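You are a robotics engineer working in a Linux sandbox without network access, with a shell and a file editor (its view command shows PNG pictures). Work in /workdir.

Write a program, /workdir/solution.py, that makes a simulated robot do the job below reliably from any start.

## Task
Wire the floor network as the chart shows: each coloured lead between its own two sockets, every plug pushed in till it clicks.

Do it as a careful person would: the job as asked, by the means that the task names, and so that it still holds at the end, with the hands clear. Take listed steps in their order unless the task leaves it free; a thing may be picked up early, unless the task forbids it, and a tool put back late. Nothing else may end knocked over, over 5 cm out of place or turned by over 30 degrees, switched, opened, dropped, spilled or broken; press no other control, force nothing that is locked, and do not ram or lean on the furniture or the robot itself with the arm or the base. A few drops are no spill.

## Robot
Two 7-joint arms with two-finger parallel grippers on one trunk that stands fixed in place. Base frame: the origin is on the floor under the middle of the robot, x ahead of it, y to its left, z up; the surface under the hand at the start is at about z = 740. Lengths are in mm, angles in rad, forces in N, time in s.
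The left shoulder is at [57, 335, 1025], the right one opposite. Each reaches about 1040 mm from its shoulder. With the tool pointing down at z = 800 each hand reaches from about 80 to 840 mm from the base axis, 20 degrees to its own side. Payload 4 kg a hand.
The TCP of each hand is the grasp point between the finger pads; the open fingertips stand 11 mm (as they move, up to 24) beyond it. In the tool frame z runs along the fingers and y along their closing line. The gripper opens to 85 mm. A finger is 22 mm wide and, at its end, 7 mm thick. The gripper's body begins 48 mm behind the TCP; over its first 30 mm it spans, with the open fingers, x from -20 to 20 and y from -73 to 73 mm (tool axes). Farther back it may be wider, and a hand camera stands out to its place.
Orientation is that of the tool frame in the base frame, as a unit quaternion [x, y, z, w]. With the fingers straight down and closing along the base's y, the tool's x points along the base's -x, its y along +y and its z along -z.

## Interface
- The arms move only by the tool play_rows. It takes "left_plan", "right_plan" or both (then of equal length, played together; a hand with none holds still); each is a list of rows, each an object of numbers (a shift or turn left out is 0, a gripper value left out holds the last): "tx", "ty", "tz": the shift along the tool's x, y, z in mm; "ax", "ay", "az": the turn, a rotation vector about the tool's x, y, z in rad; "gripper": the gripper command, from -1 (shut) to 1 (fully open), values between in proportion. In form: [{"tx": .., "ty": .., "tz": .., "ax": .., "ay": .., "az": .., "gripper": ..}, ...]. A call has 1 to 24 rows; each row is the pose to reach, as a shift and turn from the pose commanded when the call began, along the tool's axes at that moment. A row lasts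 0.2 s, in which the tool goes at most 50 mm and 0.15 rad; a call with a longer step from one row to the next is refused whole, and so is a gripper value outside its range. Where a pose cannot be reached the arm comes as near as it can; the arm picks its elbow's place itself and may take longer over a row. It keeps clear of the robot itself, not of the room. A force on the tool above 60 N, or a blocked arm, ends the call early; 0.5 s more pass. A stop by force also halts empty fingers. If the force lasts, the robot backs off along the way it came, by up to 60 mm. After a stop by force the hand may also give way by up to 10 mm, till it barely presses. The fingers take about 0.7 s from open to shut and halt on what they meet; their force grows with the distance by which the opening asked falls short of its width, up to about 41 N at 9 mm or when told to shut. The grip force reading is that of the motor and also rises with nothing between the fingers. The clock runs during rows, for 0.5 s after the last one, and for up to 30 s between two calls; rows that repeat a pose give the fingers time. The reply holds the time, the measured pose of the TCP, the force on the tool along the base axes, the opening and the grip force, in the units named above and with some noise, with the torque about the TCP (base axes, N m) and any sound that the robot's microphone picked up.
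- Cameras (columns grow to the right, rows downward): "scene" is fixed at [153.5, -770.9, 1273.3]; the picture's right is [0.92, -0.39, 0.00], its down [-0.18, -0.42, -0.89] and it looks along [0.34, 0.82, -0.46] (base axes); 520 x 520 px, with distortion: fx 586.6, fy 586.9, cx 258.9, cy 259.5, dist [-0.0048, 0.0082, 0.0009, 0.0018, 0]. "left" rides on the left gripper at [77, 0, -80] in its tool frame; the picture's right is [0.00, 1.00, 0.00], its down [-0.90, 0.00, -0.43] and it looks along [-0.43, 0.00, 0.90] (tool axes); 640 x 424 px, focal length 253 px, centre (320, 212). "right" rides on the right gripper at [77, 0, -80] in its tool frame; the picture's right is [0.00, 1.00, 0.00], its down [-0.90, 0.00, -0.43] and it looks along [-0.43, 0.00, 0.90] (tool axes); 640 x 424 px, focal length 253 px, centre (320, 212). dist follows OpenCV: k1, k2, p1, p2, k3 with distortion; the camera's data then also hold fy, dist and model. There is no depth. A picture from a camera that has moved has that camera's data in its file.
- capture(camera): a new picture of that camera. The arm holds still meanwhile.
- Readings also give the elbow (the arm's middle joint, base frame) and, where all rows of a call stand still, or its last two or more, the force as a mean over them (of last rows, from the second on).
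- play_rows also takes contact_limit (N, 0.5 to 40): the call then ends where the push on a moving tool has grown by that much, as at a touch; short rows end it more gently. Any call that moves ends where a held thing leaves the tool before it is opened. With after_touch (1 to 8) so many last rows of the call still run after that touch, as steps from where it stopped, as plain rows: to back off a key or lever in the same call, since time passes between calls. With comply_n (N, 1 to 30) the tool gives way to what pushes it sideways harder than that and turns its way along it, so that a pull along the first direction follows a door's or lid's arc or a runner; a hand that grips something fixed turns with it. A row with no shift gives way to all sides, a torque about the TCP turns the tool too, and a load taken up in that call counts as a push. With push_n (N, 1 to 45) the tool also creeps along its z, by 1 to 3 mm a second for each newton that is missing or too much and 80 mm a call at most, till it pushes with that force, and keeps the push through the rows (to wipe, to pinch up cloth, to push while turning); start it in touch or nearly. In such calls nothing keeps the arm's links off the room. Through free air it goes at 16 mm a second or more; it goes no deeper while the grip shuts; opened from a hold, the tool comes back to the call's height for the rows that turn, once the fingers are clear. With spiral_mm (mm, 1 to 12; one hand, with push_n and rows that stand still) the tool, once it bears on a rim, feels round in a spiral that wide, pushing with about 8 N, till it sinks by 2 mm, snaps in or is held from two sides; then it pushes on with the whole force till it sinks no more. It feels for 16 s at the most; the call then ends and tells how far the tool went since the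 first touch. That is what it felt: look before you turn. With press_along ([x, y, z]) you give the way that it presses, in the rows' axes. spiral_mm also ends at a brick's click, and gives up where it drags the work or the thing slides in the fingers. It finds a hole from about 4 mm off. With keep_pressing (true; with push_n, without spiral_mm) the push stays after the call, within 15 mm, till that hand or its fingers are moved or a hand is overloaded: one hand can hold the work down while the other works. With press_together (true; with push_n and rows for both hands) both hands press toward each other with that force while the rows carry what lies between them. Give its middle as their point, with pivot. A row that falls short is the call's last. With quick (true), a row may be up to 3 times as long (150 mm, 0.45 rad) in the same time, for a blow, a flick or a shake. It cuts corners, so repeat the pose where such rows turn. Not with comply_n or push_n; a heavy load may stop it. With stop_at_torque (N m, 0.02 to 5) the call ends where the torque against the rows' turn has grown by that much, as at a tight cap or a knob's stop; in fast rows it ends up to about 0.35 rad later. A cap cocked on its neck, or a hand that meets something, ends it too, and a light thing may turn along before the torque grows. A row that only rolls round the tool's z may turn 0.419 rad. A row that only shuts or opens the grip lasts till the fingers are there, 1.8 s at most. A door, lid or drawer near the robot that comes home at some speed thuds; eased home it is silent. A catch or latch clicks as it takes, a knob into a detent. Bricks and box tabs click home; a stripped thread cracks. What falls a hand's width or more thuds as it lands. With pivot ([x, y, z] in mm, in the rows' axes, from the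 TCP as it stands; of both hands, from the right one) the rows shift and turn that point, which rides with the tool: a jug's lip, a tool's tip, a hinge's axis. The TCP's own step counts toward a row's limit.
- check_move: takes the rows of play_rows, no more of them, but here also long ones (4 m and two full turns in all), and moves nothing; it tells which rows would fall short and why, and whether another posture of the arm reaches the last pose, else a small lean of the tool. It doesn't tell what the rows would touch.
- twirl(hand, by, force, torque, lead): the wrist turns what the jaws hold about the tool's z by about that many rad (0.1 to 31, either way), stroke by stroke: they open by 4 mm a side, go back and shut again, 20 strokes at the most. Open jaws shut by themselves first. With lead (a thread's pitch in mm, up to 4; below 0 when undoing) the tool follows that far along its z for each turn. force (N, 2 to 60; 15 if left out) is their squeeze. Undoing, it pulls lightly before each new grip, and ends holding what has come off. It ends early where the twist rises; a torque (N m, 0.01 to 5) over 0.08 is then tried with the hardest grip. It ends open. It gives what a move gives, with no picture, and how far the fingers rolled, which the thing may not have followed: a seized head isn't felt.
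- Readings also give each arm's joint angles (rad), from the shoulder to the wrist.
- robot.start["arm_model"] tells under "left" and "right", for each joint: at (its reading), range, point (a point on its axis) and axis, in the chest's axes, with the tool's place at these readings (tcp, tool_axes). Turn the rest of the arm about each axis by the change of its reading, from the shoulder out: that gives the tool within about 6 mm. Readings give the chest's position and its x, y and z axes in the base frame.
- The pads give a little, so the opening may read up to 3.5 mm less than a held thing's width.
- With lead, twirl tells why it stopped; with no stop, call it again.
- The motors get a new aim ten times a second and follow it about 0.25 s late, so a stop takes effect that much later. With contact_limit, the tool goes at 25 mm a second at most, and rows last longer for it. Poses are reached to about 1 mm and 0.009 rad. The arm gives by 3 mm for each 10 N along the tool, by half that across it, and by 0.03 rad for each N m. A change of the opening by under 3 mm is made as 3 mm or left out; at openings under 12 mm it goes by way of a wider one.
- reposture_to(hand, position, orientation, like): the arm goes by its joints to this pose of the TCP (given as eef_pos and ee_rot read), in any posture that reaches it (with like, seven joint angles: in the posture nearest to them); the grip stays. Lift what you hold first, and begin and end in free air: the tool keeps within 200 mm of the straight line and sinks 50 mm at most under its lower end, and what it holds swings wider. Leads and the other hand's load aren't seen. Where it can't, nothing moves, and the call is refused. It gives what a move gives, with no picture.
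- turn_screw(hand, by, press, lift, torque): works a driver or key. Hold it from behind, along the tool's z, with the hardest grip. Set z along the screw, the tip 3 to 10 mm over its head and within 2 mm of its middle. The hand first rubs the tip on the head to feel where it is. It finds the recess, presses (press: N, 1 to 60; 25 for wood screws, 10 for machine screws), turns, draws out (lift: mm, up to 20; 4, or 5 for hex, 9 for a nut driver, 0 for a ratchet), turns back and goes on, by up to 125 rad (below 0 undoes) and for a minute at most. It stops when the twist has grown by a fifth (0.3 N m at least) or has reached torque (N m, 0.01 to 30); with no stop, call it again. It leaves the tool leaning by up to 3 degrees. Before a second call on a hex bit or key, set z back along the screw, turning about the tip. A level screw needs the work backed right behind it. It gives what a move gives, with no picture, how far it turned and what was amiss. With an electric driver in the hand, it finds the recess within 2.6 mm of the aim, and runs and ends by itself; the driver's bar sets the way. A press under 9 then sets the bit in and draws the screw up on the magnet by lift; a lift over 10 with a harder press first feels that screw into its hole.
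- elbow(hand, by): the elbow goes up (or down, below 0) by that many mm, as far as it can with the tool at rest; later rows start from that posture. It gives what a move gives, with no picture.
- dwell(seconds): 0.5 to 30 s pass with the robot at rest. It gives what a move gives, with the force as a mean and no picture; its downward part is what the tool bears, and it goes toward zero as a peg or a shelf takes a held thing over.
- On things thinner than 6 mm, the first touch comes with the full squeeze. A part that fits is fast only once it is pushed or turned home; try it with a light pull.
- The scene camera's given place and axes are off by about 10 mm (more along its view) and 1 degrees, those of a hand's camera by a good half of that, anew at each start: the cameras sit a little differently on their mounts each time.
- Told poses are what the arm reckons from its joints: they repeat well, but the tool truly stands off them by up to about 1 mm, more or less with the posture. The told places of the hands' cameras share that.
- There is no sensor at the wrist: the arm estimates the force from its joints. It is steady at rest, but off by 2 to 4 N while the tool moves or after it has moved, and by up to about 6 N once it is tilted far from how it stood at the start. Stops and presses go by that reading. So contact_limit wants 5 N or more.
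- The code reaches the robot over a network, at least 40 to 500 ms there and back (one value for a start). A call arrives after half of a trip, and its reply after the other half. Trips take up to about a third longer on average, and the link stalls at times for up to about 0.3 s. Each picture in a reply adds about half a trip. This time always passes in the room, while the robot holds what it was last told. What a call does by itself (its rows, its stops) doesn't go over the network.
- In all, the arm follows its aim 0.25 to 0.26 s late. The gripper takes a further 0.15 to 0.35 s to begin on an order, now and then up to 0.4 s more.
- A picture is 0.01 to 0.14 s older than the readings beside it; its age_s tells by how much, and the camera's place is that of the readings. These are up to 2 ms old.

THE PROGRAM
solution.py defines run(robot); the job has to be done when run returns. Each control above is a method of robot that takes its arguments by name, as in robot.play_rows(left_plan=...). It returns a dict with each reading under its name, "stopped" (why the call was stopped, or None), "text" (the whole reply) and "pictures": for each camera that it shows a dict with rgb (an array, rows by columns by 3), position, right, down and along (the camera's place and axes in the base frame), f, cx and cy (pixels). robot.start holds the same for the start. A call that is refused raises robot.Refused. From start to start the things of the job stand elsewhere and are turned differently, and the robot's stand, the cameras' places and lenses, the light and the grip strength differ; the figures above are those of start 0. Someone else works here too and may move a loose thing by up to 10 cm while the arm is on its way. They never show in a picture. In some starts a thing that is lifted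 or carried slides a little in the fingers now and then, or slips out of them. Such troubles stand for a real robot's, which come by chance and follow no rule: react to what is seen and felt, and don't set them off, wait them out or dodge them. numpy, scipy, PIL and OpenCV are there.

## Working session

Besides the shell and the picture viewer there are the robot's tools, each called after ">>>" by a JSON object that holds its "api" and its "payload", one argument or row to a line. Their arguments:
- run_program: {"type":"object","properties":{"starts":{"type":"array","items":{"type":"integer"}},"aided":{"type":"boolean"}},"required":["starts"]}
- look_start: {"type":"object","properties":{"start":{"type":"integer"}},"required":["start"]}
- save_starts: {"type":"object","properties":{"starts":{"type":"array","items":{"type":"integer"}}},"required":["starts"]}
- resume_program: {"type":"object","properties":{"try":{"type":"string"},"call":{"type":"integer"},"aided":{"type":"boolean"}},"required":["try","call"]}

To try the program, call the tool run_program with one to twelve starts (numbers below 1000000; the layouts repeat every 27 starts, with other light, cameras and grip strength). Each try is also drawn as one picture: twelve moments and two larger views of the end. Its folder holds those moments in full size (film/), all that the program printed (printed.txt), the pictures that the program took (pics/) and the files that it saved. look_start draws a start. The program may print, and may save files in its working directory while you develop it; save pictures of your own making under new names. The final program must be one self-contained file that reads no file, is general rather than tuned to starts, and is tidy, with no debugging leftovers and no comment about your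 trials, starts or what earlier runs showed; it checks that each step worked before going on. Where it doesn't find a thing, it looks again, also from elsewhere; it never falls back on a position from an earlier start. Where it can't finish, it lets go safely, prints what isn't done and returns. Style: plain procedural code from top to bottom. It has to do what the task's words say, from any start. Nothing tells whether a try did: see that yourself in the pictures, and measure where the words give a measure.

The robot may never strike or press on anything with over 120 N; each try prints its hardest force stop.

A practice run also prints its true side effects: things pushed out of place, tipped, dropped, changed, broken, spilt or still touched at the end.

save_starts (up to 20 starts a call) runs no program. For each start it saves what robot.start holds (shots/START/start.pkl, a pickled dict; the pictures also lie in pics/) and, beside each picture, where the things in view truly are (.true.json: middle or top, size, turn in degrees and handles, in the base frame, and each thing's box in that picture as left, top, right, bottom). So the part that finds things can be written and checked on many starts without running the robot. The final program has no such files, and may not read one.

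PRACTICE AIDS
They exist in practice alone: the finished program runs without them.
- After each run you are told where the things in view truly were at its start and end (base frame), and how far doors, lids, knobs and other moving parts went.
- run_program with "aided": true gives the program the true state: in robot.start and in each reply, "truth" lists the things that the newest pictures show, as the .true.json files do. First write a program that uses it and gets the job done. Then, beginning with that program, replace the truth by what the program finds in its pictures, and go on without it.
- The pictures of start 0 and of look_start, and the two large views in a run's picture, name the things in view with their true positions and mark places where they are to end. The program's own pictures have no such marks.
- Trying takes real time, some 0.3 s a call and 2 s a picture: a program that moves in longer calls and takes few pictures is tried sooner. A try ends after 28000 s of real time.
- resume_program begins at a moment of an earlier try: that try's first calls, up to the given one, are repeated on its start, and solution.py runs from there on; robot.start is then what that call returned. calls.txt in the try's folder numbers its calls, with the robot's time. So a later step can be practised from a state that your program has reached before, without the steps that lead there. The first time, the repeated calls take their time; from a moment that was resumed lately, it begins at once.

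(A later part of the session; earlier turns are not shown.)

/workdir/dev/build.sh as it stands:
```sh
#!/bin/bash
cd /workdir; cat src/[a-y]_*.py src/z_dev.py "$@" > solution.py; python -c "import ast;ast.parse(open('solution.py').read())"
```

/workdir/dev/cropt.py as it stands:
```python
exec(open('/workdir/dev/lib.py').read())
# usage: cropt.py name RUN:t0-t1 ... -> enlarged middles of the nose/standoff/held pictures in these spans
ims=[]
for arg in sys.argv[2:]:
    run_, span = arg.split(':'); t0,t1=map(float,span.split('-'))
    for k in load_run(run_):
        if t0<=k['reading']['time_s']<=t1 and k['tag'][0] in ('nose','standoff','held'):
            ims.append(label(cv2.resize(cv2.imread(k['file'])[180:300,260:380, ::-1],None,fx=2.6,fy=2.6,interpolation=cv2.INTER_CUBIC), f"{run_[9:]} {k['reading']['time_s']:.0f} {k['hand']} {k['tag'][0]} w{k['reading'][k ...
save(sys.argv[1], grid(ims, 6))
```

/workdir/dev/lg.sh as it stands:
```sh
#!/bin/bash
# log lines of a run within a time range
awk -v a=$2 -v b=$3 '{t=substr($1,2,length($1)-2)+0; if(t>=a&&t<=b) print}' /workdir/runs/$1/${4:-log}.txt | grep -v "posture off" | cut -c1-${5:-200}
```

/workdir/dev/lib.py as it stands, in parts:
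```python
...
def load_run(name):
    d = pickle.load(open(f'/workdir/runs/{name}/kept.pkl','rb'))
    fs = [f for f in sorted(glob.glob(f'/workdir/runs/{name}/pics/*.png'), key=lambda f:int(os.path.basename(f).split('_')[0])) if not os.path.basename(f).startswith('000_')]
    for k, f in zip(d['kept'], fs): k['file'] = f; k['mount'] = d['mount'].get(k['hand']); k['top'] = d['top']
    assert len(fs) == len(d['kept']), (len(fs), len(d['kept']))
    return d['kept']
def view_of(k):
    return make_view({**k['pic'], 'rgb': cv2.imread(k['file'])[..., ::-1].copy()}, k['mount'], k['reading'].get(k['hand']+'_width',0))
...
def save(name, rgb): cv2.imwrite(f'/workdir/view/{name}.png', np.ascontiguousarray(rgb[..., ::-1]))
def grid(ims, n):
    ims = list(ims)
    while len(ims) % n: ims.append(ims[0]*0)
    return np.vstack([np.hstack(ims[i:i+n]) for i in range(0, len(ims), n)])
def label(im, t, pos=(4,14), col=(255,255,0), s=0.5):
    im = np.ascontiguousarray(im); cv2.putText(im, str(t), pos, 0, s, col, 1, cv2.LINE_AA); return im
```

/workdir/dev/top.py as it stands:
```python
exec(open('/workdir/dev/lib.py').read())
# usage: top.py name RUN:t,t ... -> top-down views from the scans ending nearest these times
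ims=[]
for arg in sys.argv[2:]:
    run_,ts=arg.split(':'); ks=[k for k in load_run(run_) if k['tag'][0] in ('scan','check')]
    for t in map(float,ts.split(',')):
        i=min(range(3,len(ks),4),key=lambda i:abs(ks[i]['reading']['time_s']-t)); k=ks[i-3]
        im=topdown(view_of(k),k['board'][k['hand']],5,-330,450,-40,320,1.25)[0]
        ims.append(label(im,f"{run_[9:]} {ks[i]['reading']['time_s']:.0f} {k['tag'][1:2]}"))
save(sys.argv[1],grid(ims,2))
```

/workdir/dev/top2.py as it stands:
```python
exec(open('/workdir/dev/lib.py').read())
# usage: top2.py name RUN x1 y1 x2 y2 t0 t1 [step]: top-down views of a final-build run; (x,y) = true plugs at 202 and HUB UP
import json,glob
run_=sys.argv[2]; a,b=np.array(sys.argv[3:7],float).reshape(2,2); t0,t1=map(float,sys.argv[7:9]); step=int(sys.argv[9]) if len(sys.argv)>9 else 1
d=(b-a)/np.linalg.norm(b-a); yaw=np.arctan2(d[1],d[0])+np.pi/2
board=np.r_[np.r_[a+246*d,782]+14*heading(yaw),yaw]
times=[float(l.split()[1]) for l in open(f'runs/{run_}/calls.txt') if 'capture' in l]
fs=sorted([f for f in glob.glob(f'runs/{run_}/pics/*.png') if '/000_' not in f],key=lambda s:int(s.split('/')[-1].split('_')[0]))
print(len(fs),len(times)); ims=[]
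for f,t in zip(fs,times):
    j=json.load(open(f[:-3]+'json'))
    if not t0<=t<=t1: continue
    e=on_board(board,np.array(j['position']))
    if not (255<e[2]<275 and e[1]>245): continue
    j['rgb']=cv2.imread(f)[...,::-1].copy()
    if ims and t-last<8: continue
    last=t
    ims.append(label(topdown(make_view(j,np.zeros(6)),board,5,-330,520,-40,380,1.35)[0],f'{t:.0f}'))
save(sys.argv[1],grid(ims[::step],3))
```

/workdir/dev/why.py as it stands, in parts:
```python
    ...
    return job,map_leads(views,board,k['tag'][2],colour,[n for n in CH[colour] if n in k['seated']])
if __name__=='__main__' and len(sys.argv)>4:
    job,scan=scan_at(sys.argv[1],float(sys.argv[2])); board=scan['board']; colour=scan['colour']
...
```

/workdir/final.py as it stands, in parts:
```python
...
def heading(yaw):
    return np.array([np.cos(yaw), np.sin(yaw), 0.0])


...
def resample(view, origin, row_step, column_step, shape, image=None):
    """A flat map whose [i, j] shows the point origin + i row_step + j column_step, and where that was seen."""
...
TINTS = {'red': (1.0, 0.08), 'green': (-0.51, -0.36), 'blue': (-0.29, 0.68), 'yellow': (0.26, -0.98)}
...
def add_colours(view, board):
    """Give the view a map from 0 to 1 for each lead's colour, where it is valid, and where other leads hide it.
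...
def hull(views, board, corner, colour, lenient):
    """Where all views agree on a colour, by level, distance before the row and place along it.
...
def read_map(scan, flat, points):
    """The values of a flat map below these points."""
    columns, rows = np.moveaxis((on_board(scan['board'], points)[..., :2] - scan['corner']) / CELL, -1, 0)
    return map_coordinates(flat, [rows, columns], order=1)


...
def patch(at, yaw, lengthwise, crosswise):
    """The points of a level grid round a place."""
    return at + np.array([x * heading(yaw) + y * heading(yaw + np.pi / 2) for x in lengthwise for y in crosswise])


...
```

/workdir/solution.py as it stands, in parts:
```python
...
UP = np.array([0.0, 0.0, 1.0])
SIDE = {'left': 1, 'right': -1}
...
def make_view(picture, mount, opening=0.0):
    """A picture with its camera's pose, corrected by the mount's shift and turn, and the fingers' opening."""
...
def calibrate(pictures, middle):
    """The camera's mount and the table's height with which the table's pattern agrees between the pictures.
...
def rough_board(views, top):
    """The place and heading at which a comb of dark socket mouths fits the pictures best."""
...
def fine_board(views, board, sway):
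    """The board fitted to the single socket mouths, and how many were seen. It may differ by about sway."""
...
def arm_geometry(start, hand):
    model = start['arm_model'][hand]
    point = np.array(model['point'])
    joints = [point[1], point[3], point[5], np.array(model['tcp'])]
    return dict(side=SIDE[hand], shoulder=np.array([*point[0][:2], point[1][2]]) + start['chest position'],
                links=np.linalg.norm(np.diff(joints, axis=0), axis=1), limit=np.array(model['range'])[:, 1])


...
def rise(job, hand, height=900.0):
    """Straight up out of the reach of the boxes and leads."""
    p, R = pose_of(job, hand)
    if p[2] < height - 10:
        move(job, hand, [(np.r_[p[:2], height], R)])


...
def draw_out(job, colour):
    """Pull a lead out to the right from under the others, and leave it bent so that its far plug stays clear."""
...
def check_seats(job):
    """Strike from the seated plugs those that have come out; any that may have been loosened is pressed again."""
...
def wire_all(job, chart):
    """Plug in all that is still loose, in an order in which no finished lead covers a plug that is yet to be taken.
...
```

View /workdir/view/a.png

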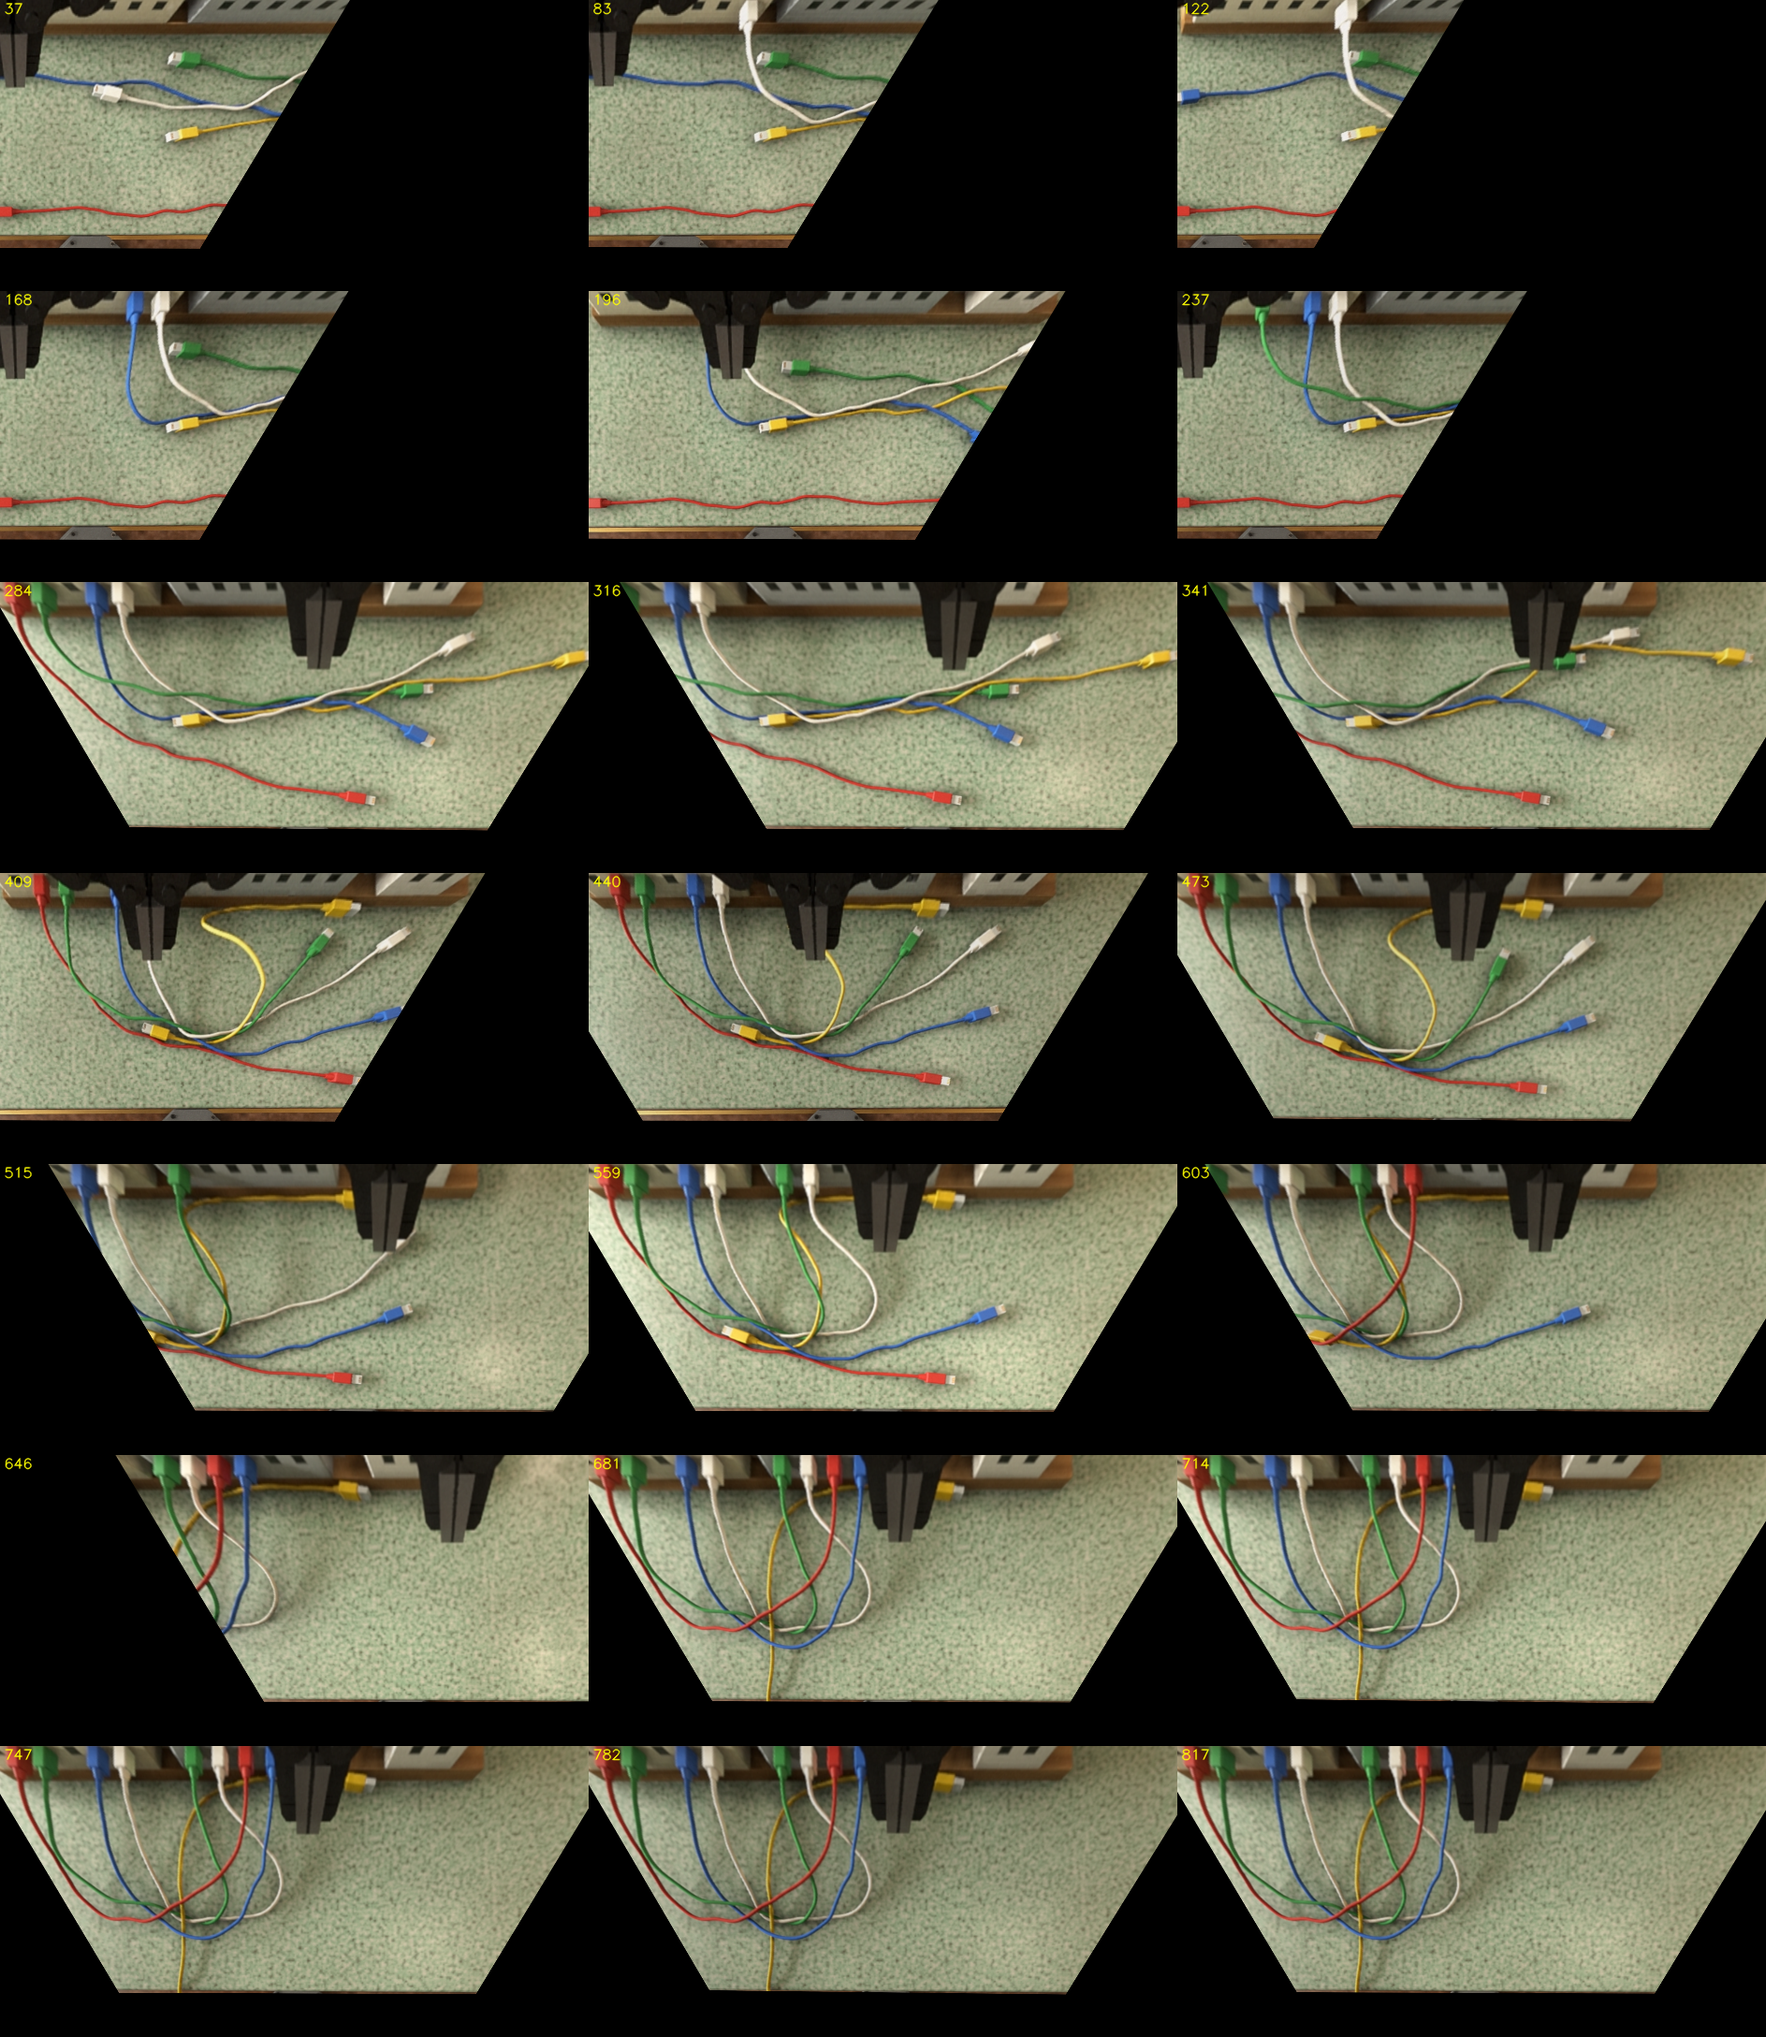

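```bash
cd /workdir; python dev/top2.py a 039_start317 629 310 616 -63 830 2500 4; for r in $(ls runs | awk -F start '{ if ($2 % 27 == 20) print $0}'); do echo "$r $(tail -1 runs/$r/calls.txt) $(tail -1 runs/$r/printed.txt | cut -c1-60)"; done
```

```text
396 396
018_start20 716 1131.0 s play_rows Not plugged in: HUB UP, MODEM LAN
022_start47 432 668.5 s play_rows All plugs have clicked home.
037_start236 606 915.9 s play_rows All plugs have clicked home.
039_start317 1423 2482.9 s play_rows Not plugged in: MODEM LAN
```

View /workdir/view/a.png

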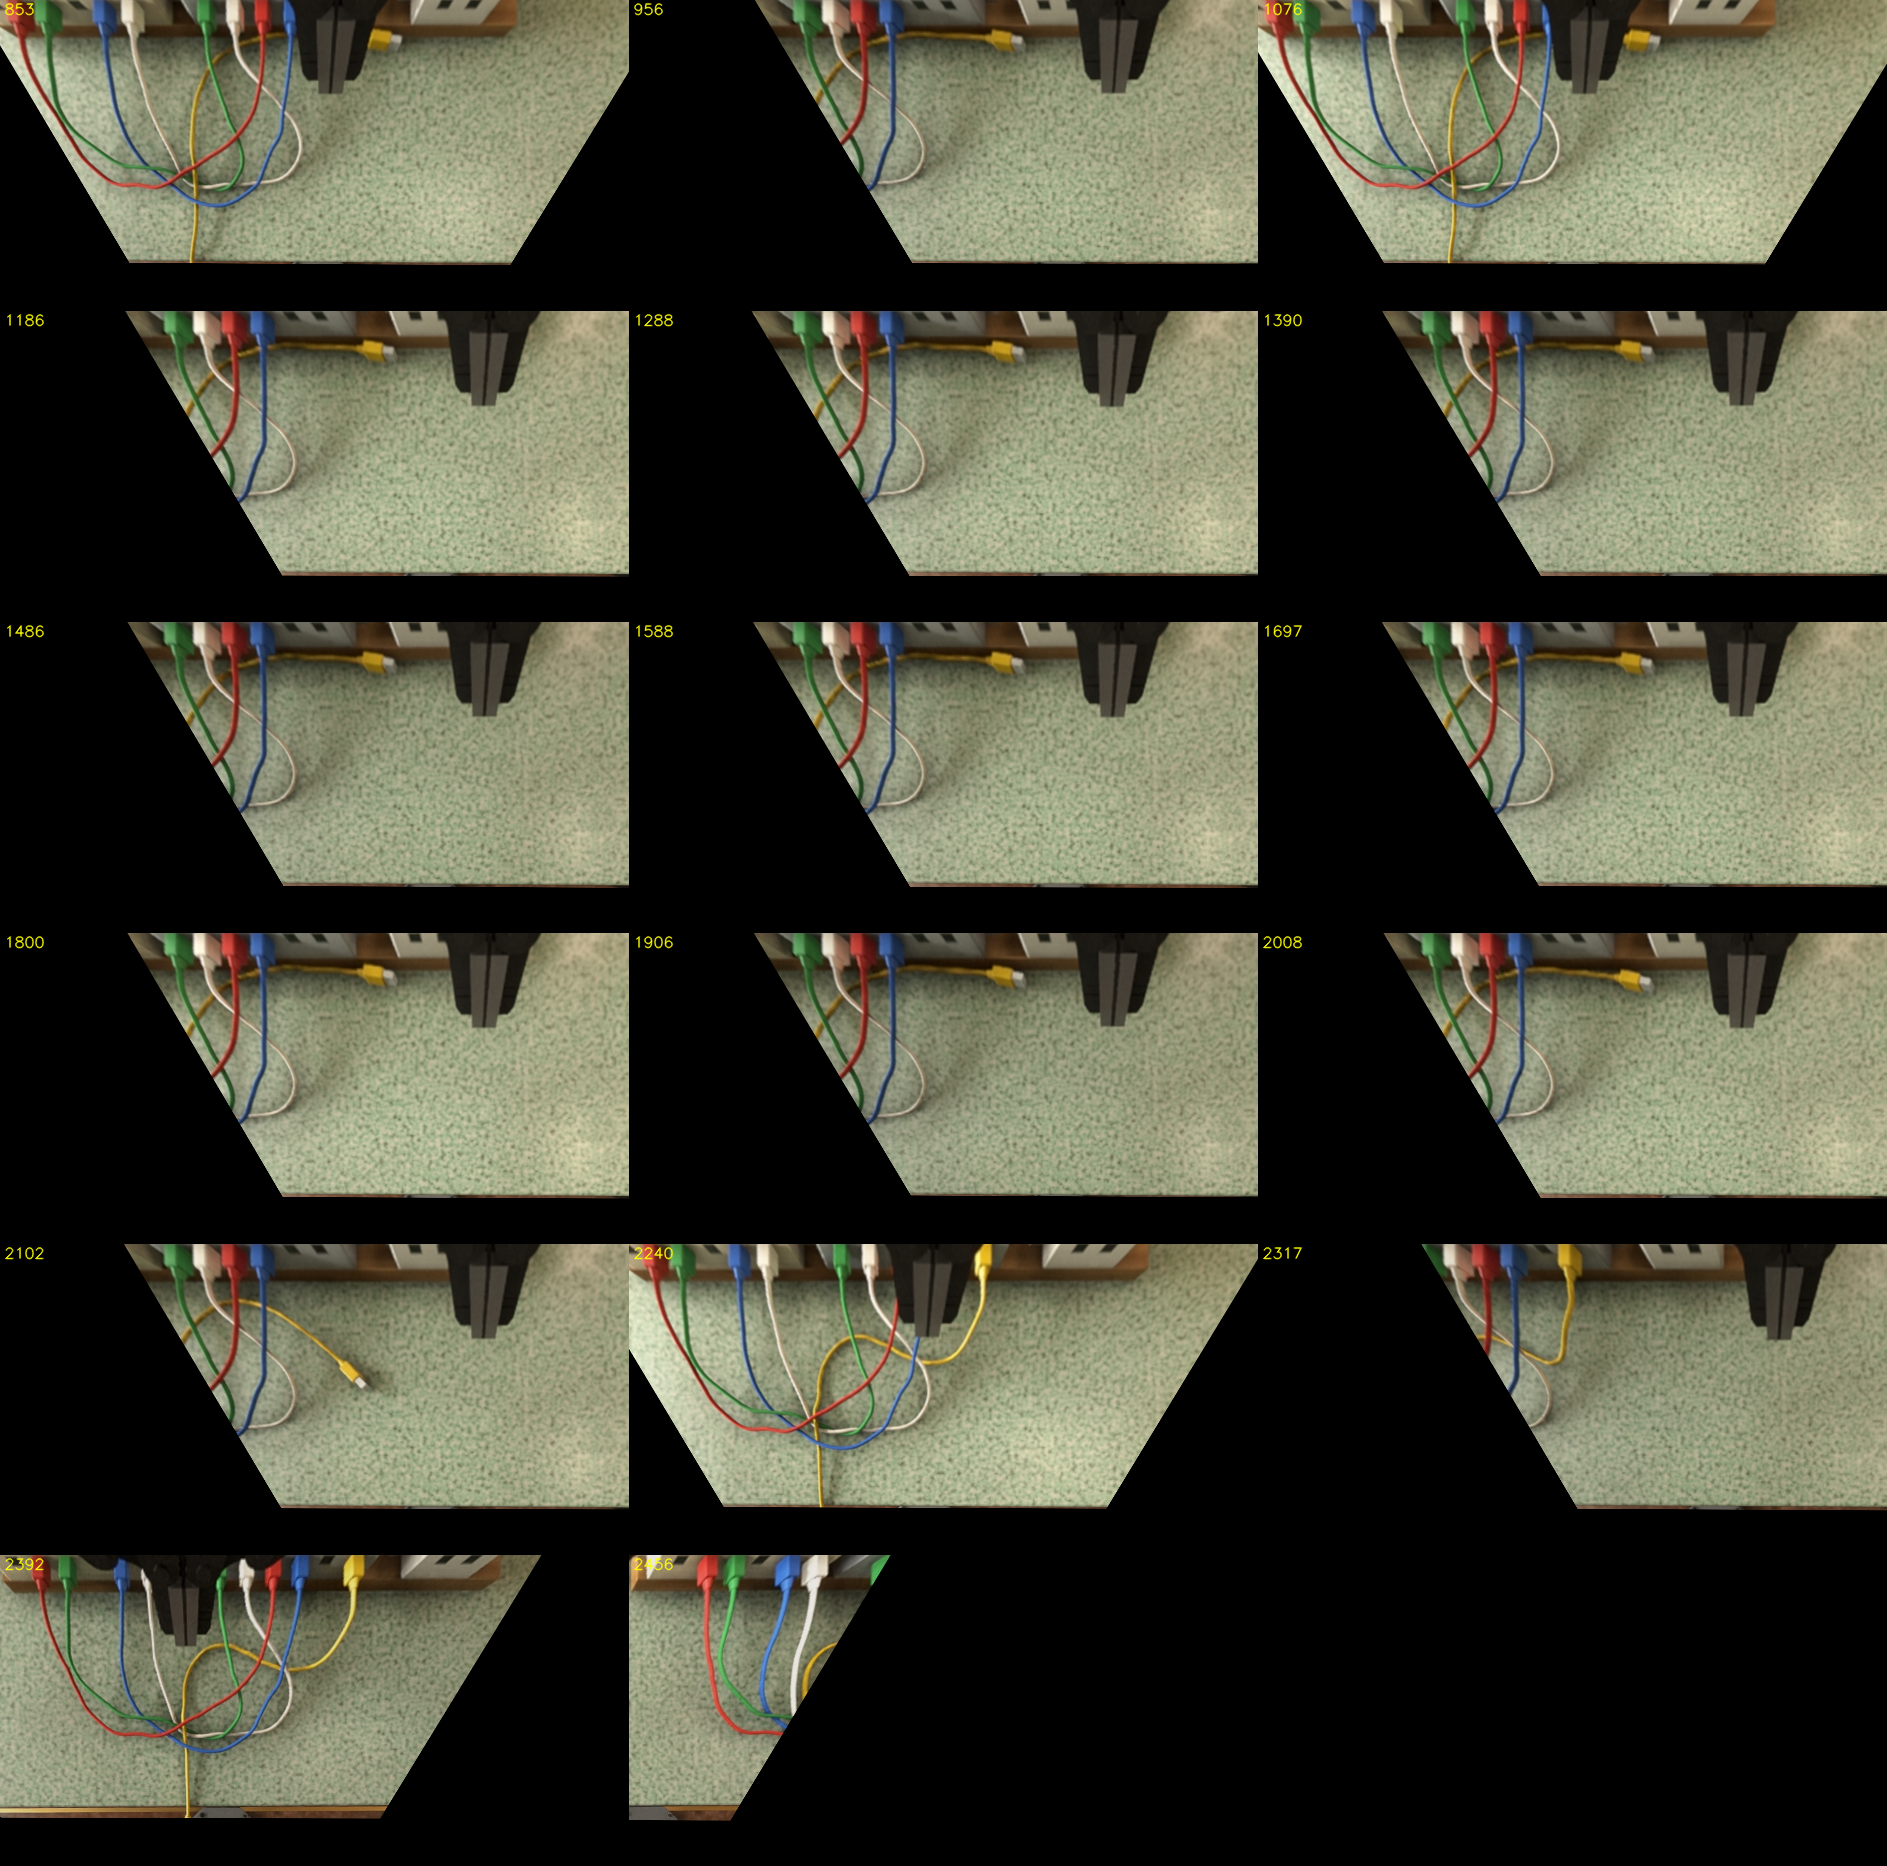

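```bash
cd /workdir; cp solution.py solution_039.py; cat > dev/mkres4.py <<'E'
exec(open('/workdir/dev/lib.py').read())
# usage: mkres4.py RUN hand nseated [extra files] -> resume driver for a final-build run
import json
CH={'red':['ROOM 202','HUB 3'],'green':['ROOM 203','HUB 1'],'blue':['ROOM 205','HUB 4'],'white':['ROOM 206','HUB 2'],'yellow':['HUB UP','MODEM LAN']}
order=['ROOM 206','ROOM 205','ROOM 203','ROOM 202','HUB 1','HUB 2','HUB 3','HUB 4','HUB UP']
run_,hand,n=sys.argv[1:4]; cache=f'/workdir/data/{run_}_cal.pkl'
if not os.path.exists(cache):
    fs=sorted([f for f in glob.glob(f'/workdir/runs/{run_}/pics/*.png') if '/000_' not in f],key=lambda s:int(s.split('/')[-1].split('_')[0]))[:10]
    pics={h:[{**json.load(open(f[:-3]+'json')),'rgb':cv2.imread(f)[...,::-1].copy()} for f in fs if h in f] for h in SIDE}
    mount,views,tops={},{},[]
    for h,s in SIDE.items():
        mount[h],top,m=calibrate(pics[h],np.array([500,200*s])); tops.append(top); views[h]=[make_view(p,mount[h]) for p in pics[h]]; print(m)
    ev=views['left']+views['right']; b,c=fine_board(ev,rough_board(ev,np.mean(tops)),10.0); print(c)
    pickle.dump((mount,{h:fine_board(views[h],b,1.0)[0] for h in SIDE}),open(cache,'wb'))
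mount,board=pickle.load(open(cache,'rb'))
seated={nm:c for c in CH for nm in CH[c] if nm in order[:int(n)]}
arr=lambda m:'{'+','.join(f"'{h}':np.array({v.tolist()})" for h,v in m.items())+'}'
open('/workdir/dev/_case.py','w').write(f"""
def run(robot):
    job = dict(robot=robot, now=robot.start, arm={ {h:{a:(b.tolist() if hasattr(b,'tolist') else b) for a,b in arm_geometry(pickle.load(open('/workdir/shots/4/start.pkl','rb')),h).items()} for h in SIDE} }, hand='{hand}', mount={arr(mount)}, board={arr(board)}, seated={seated}, heard=[], shaken=False)
    for a in job['arm'].values():
        for n in ('shoulder','links','limit'): a[n]=np.array(a[n])
    go_on(job, {CH})
    print(list(job['seated']))
def go_on(job, chart):
    wire_all(job, chart); check_seats(job); rise(job, job['hand'], 1020.0)
""")
os.system('/workdir/dev/build.sh dev/_case.py '+' '.join(sys.argv[4:]))
E
cat > dev/x_draw.py <<'E'
def go_on(job, chart):
    draw_out(job, 'yellow'); rise(job, job['hand'], 1020.0)
E
python dev/mkres4.py 039_start317 right 8 dev/x_draw.py; awk '$2>632 && $2<648' runs/039_start317/calls.txt;  awk '$2>338 && $2<410' runs/039_start317/calls.txt | tr '\n' ';' | sed 's/ s play_rows//g'
```

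```text
0.18008422235571686
0.07929126538459741
46
439 633.4 s play_rows
440 635.6 s play_rows
441 637.8 s play_rows
442 639.4 s play_rows
443 640.5 s play_rows
444 641.8 s play_rows
445 641.9 s check_move
446 644.0 s play_rows
447 645.6 s play_rows
448 645.7 s capture
449 647.5 s play_rows
450 647.6 s capture
236 339.3;237 340.5;238 340.6 s capture;239 342.3;240 342.4 s capture;241 344.0;242 344.1 s capture;243 346.1;244 346.1 s capture;245 348.5 s check_move;246 351.7;247 353.3;248 353.4 s capture;249 355.2;250 355.3 s capture;251 356.9;252 357.0 s capture;253 357.7 s check_move;254 358.9;255 360.7;256 361.6;257 363.4;258 367.4;259 368.4;260 369.8;261 371.1;262 373.3;263 374.9;264 375.9;265 388.9;266 389.9;267 392.1;268 395.1;269 396.3;270 398.1;271 399.0;272 400.0;273 404.2;274 404.3 s check_move;275 407.1;276 408.8;277 408.9 s capture;
```

>>> {"api": "resume_program", "payload": {
  "try": "039_start317",
  "call": 444
}}

```text
start 317: the program ran to its end; ended at 1243 s after 300 calls; force stops 0; side effects: none; picture: runs/040_start317/film.png
truly, at the start (base frame, mm): red lead middle [372.0, 129.0, 743.0]; red plug middle [380.0, 396.0, 747.0], turned -2.0 degrees; red plug middle [363.0, -139.0, 747.0], turned 178.0 degrees; green lead middle [523.0, -142.0, 743.0]; green plug middle [592.0, 115.0, 747.0], turned -10.0 degrees; green plug middle [465.0, -401.0, 747.0], turned 176.0 degrees; yellow lead middle [516.0, -142.0, 744.0]; yellow plug middle [483.0, 123.0, 747.0], turned 7.0 degrees; yellow plug middle [551.0, -407.0, 747.0], turned -172.0 degrees; blue lead middle [539.0, 124.0, 744.0]; blue plug middle [587.0, 387.0, 747.0], turned -6.0 degrees; blue plug middle [453.0, -126.0, 747.0], turned 150.0 degrees; white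 lead middle [556.0, -28.0, 745.0]; white plug middle [548.0, 230.0, 747.0], turned -16.0 degrees; white plug middle [585.0, -289.0, 747.0], turned 174.0 degrees; wiring chart middle [835.0, 215.0, 862.0], turned -92.0 degrees
truly, at the end (base frame, mm): red lead middle [500.0, 179.0, 765.0]; red plug middle [629.0, 310.0, 782.0], turned -91.0 degrees; red plug middle [620.0, 33.0, 782.0], turned -92.0 degrees; green lead middle [500.0, 170.0, 764.0]; green plug middle [628.0, 278.0, 782.0], turned -93.0 degrees; green plug middle [622.0, 97.0, 782.0], turned -92.0 degrees; yellow lead middle [529.0, 82.0, 749.0]; yellow plug middle [303.0, 155.0, 727.0], turned 17.0 degrees; yellow plug middle [616.0, -111.0, 747.0], turned 143.0 degrees; blue lead middle [489.0, 116.0, 764.0]; blue plug middle [626.0, 214.0, 782.0], turned -92.0 degrees; blue plug middle [618.0, 1.0, 782.0], turned -93.0 degrees; white lead middle [499.0, 94.0, 758.0]; white plug middle [625.0, 182.0, 782.0], turned -92.0 degrees; white plug middle [621.0, 65.0, 782.0], turned -92.0 degrees; separator leaflet middle [828.0, -226.0, 873.0], turned 88.0 degrees
['ROOM 202', 'HUB 3', 'ROOM 203', 'HUB 1', 'ROOM 205', 'HUB 4', 'ROOM 206', 'HUB 2']
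```

```bash
cd /workdir; R=$(ls runs | tail -1); echo $R; dev/lg.sh $R 0 3000 log 170 | grep -v posture | sed 's/ err None//' | head -50; dev/lg.sh $R 655 715 moves 120 | grep -e push_n -e contact
```

```text
040_start317
[651] scan yellow [174.0, 8.0, 16.0] -101 fit 0.72 0.72
[651] === yellow -1 [174.0, 9.0, 15.0] crowd 0.0 28.27 None
[651] SLIDE ([174.0, 19.0, 45.0], [157.0, 112.0, 45.0])
[668] touched at -3.19
[684] scan yellow [172.0, 8.0, 13.0] -98 fit 0.71 0.71
[684] === yellow -1 [172.0, 9.0, 13.0] crowd 0.0 0.0 None
[684] SLIDE ([172.0, 19.0, 42.0], [160.0, 113.0, 42.0])
[703] touched at -3.69
[719] scan yellow [172.0, 8.0, 14.0] -97 fit 0.72 0.72
[719] === yellow -1 [172.0, 9.0, 14.0] crowd 0.0 0.0 None
[719] SLIDE ([172.0, 19.0, 43.0], [161.0, 113.0, 43.0])
[738] touched at -3.24
[754] scan yellow [172.0, 7.0, 13.0] -97 fit 0.73 0.73
[754] === yellow -1 [172.0, 9.0, 12.0] crowd 0.0 0.0 None
[754] SLIDE ([172.0, 18.0, 42.0], [160.0, 112.0, 42.0])
[774] touched at -3.61
[790] scan yellow [173.0, 8.0, 14.0] -97 fit 0.71 0.71
[790] === yellow -1 [173.0, 10.0, 13.0] crowd 0.0 0.0 None
[790] SLIDE ([173.0, 19.0, 42.0], [161.0, 113.0, 42.0])
[811] touched at -3.29
[827] scan yellow [173.0, 8.0, 12.0] -98 fit 0.67 0.67
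[849] scan yellow [177.0, 11.0, 19.0] -102 fit 0.66 0.66
[870] scan yellow [169.0, 9.0, 12.0] -107 fit 0.75 0.75
[870] === yellow -1 [169.0, 9.0, 12.0] crowd 3.64 0.0 None
[870] SLIDE ([169.0, 19.0, 42.0], [141.0, 110.0, 42.0])
[898] touched at -2.73
[914] scan yellow [172.0, 10.0, 15.0] -99 fit 0.7 0.7
[914] === yellow -1 [173.0, 11.0, 14.0] crowd 0.0 0.0 None
[914] SLIDE ([173.0, 20.0, 44.0], [159.0, 114.0, 44.0])
[936] touched at -3.74
[952] scan yellow [173.0, 9.0, 14.0] -99 fit 0.68 0.68
[972] scan yellow [176.0, 11.0, 18.0] -102 fit 0.67 0.67
[995] scan yellow [169.0, 10.0, 13.0] -107 fit 0.72 0.72
[995] === yellow -1 [169.0, 10.0, 13.0] crowd 5.68 0.0 None
[995] SLIDE ([169.0, 20.0, 42.0], [142.0, 111.0, 42.0])
[1025] touched at -3.34
[1040] scan yellow [172.0, 10.0, 15.0] -98 fit 0.67 0.67
[1063] scan yellow [175.0, 10.0, 17.0] -100 fit 0.67 0.67
[1085] scan yellow [176.0, 6.0, 7.0] -102 fit 0.68 0.68
[1085] scan yellow [157.0, 16.0, 22.0] -106 fit 0.65 0.65
[1110] scan yellow NONE -380.0
[1110] === yellow -1 [176.0, 6.0, 7.0] crowd 2.86 0.0 None
[1110] SLIDE ([176.0, 22.0, 36.0], [156.0, 115.0, 36.0])
[1130] touched at 2.92
[1146] scan yellow [173.0, 11.0, 14.0] -109 fit 0.65 0.65
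[1167] scan yellow [172.0, 8.0, 14.0] -99 fit 0.67 0.67
[1188] scan yellow [176.0, 7.0, 7.0] -102 fit 0.68 0.68
[1188] scan yellow [156.0, 18.0, 22.0] -107 fit 0.62 0.62
[1214] scan yellow NONE -380.0
[1214] === yellow -1 [176.0, 7.0, 7.0] crowd 4.42 0.0 None
[668] play right 15 {'contact_limit': 6} [607.6, -108.1, 780.8] F [1.3, 0.6, 0.1] w 0.0 q [-0.0, 1.0, -0.8, 1.4, 1.0, 1.
[669] play right 3 {'push_n': 4} [608.9, -108.5, 777.6] F [0.4, 0.3, 3.8] w 0.0 q [-0.0, 1.0, -0.8, 1.4, 1.0, 1.0, 2.0] 
[673] play right 17 {'push_n': 4} [521.2, -87.7, 765.1] F [5.9, -0.5, 7.2] w 0.0 q [0.1, 0.9, -0.8, 1.7, 1.1, 0.8, 1.7] 
[703] play right 15 {'contact_limit': 6} [607.7, -107.3, 777.9] F [1.1, 0.1, 0.5] w 0.0 q [-0.0, 1.0, -0.8, 1.4, 1.0, 1.
[704] play right 3 {'push_n': 4} [608.0, -107.2, 777.7] F [-0.4, -0.9, 5.3] w 0.0 q [0.0, 1.0, -0.8, 1.4, 1.0, 1.0, 2.0]
[708] play right 17 {'push_n': 4} [520.2, -91.5, 765.4] F [5.7, -0.9, 6.8] w 0.0 q [0.1, 0.9, -0.8, 1.7, 1.1, 0.8, 1.7] 
```

```bash
cd /workdir; cp solution_039.py solution.py; dev/lg.sh 037_start236 285 480 log 150 | grep -v posture | sed 's/ err None//' | head -40; cat dev/show.py; python dev/top.py b 037_start236:295,331,355,380,451,657; python dev/cropt.py a 037_start236:300-430; python - <<'E'
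import cv2,numpy as np
a=cv2.imread('/workdir/view/a.png'); b=cv2.imread('/workdir/view/b.png')
cv2.imwrite('/workdir/view/a.png',np.vstack([b,a[:,:b.shape[1]]]))
E
```

```text
[299] scan green [251.0, 112.0, 7.0] -86 fit 0.93 0.93
[299] === green -1 [253.0, 110.0, 7.0] crowd 0.29 88.9 ['right', 0.5, False, 0.47, 0.15]
[310] close green [251.0, 112.0, 7.0] -86 fit 0.92 [0.93, 0.92, 0.1, -0.0, 0.07]
[314] short by 0.67 flanked True gold 0.22
[316] BAD GRASP 15.7
[331] scan green [250.0, 113.0, 7.0] -86 fit 0.92 0.92
[331] === green -1 [252.0, 111.0, 7.0] crowd 0.0 96.93 ['right', 0.5, False, 0.47, 0.15]
[331] SLIDE ([212.0, 114.0, 28.0], [207.0, 49.0, 28.0])
[341] touched at 4.02
[355] scan green [245.0, 53.0, 7.0] -82 fit 0.92 0.92
[355] === green -1 [247.0, 50.0, 7.0] crowd 1.79 40.04 None
[355] SLIDE ([148.0, 65.0, 28.0], [133.0, 102.0, 28.0])
[366] touched at 3.62
[380] scan green [229.0, 77.0, 7.0] -74 fit 0.93 0.93
[380] === green -1 [231.0, 75.0, 7.0] crowd 0.0 73.94 ['right', 0.5, False, 0.38, 0.15]
[391] close green [230.0, 77.0, 7.0] -75 fit 0.93 [0.94, 0.93, 0.4, -0.01, 0.1]
[395] short by 1.07 flanked True gold 0.3
[397] grasped w 15.1 tip tilt None
[404] standoff w 15.1 tip tilt None
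[407] enter 0 [-1.9, -0.6, -0.5] F [-13.0, -2.0, 3.0] w 15.1
[421] enter 4 [-0.7, -5.8, 9.9] F [-2.0, -3.0, -2.0] w 14.8
[424] press 26 [0. 0.] [-4.6, -18.3, 10.8] F [-7.0, 0.0, 2.0] w 3.2
[426] eased [-3.5, -18.3, 9.9] F [-3.0, 2.0, -0.0] w 3.2
[426] NOT HOME
[430] NOT HOME at all False
[451] scan green [-21.0, 21.0, 41.0] 35 fit 0.88 0.88
[451] === green -1 [-21.0, 21.0, 41.0] crowd 293.82 0.56 ['left', 0.5, True, 0.12, 0.25]
[451] SLIDE ([2.0, 54.0, 28.0], [61.0, 82.0, 28.0])
[461] touched at 0.9
[477] scan green [91.0, 38.0, 7.0] -4 fit 0.87 0.87
[477] === green -1 [91.0, 38.0, 7.0] crowd 2.48 0.54 ['left', 0.5, True, 0.38, 0.35]
exec(open('/workdir/dev/lib.py').read())
# usage: show.py name RUN:t,t,t [RUN:t,...] -> montage of the pictures nearest to these times
ims=[]
for arg in sys.argv[2:]:
    run_, ts = arg.split(':'); ks = load_run(run_)
    for t in map(float, ts.split(',')):
        k = min(ks, key=lambda k: abs(k['reading']['time_s']-t))
        ims.append(label(cv2.imread(k['file'])[..., ::-1], f"{run_[9:]} {k['reading']['time_s']:.0f} {k['hand']} {k['tag'][:3] if k['tag'][0] in ('scan','standoff','nosnap') else k['tag'][:2]}"))
save(sys.argv[1], grid(ims, 3 if len(ims)>4 else 2))
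```

View /workdir/view/a.png

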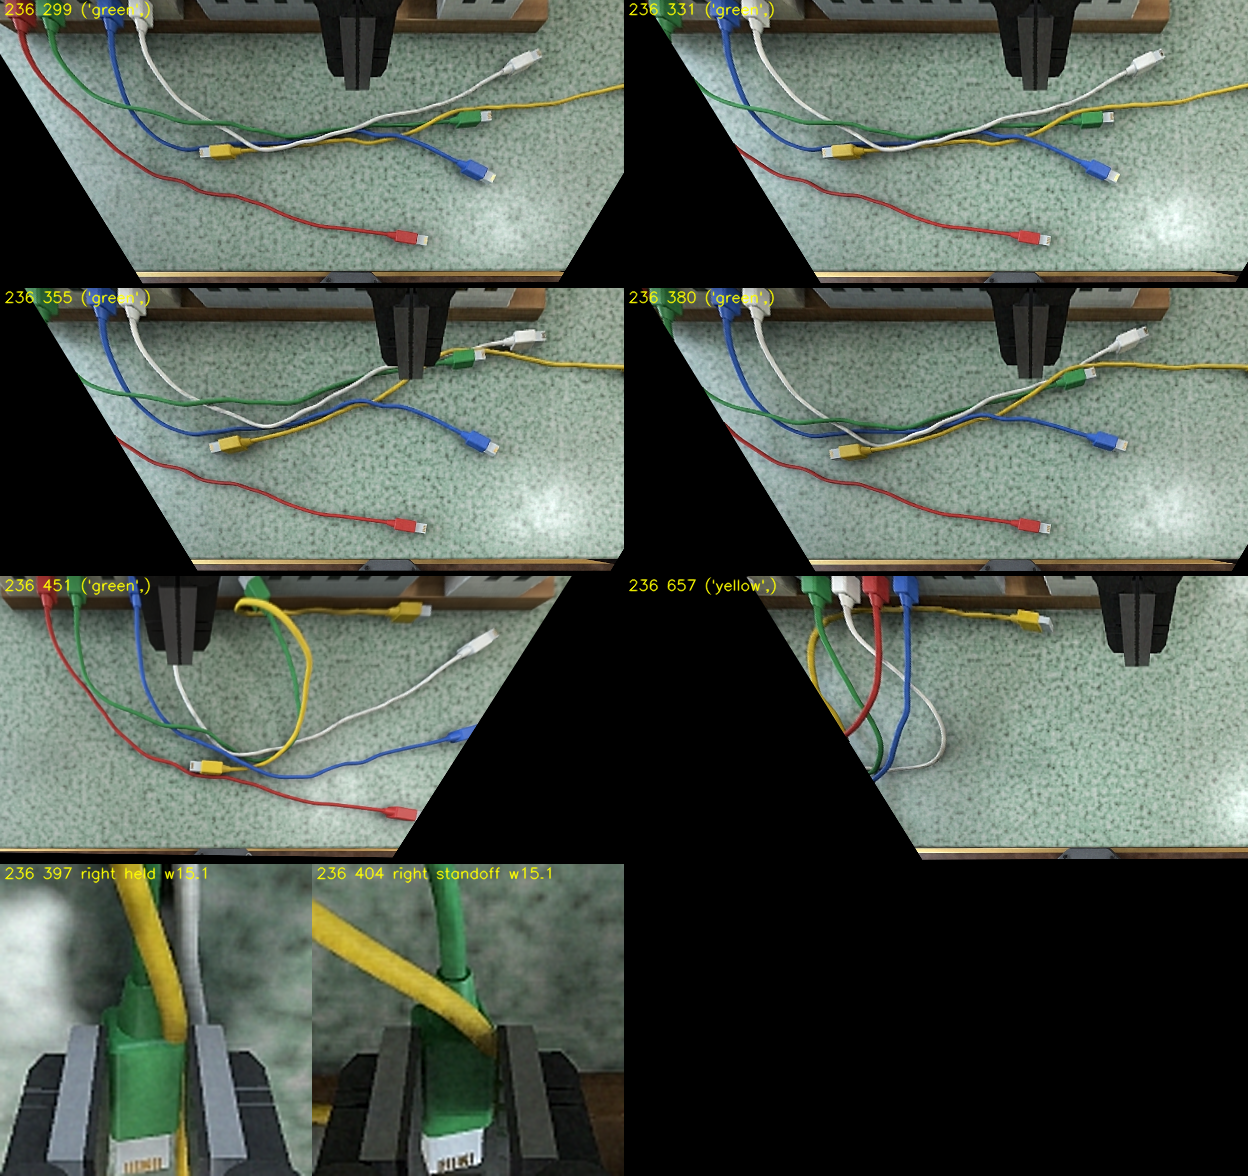

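```bash
cd /workdir; nproc; cat > dev/stat_strad.py <<'E'
exec(open('/workdir/dev/lib.py').read())
import re
from multiprocessing import Pool
cv2.setNumThreads(1)
def one(run):
    try: ks=load_run(run)
    except Exception as e: return []
    L=open(f'/workdir/runs/{run}/log.txt').read().splitlines(); out=[]
    for i,l in enumerate(L):
        m=re.match(r'\[(\d+)\] === (\w+) .*crowd ([\d.]+) ([\d.]+) \[',l)
        if not m or float(m[4])<25: continue
        rest=[]
        for x in L[i+1:]:
            if ' scan ' in x or '===' in x: break
            rest.append(x)
        txt=' '.join(rest)
        if 'short by' not in txt: continue
        t=int(m[1]); j=next(j for j,k in enumerate(ks) if k['reading']['time_s']>t+0.6 and k['tag'][0]=='close')
        plug=ks[j]['tag'][3]; sc=[k for k in ks[:j] if k['tag'][0]=='scan'][-4:]
        board=sc[0]['board'][sc[0]['hand']]; views=[add_colours(view_of(k),board) for k in sc]
        corner=np.array([sc[0]['tag'][2]-330.0,-90.0]); scan=dict(board=board,corner=corner)
        oth=0
        for o in {'white',*TINTS}-{m[2]}: oth=np.maximum(oth,hull(views,board,corner,o,False))
        pts=patch(plug['at'],plug['yaw'],np.arange(-50,-10,2),np.arange(-4,5,2))
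        b0=4*read_map(scan,oth[0],pts).sum(); b1=4*read_map(scan,oth[2],pts).sum()
        res=re.findall(r'BAD GRASP [\d.]+|grasped w [\d.]+|enter [48]|NOT HOME',txt)
        h=heading(plug['yaw']); s=heading(plug['yaw']+np.pi/2)
        kk=[k for k in ks[j:j+3] if k['tag'][0]=='close'][0]
        im=resample(view_of(kk),plug['at']-80*h+30*s,-0.6*s,0.6*h,(100,200))[0]
        out.append((run,t,m[2],float(m[4]),b0,b1,res,im))
    return out
if __name__=='__main__':
    runs=[r for r in sorted(os.listdir('/workdir/runs')) if 22<=int(r[:3])<=37]
    with Pool(min(8,os.cpu_count())) as p: res=sum(p.map(one,runs,1),[])
    pickle.dump(res,open('/workdir/data/strad.pkl','wb')); print(len(res))
E
OMP_NUM_THREADS=1 OPENBLAS_NUM_THREADS=1 timeout 560 python dev/stat_strad.py; python - <<'E'
exec(open('/workdir/dev/lib.py').read())
res=sorted(pickle.load(open('/workdir/data/strad.pkl','rb')),key=lambda r:-r[4])
ims=[label(label(r[7],f'{r[0][9:]} {r[1]} f{r[3]:.0f} b{r[4]:.0f}/{r[5]:.0f}',s=0.42,col=(0,0,0)),' '.join(x.replace('grasped w ','').replace('enter ','e').replace('GRASP ','') for x in r[6]),(4,95),s=0.42,col=(160,0,160)) for r in res[:90]]
save('a',grid(ims,9))
E
```

```text
2
100
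```

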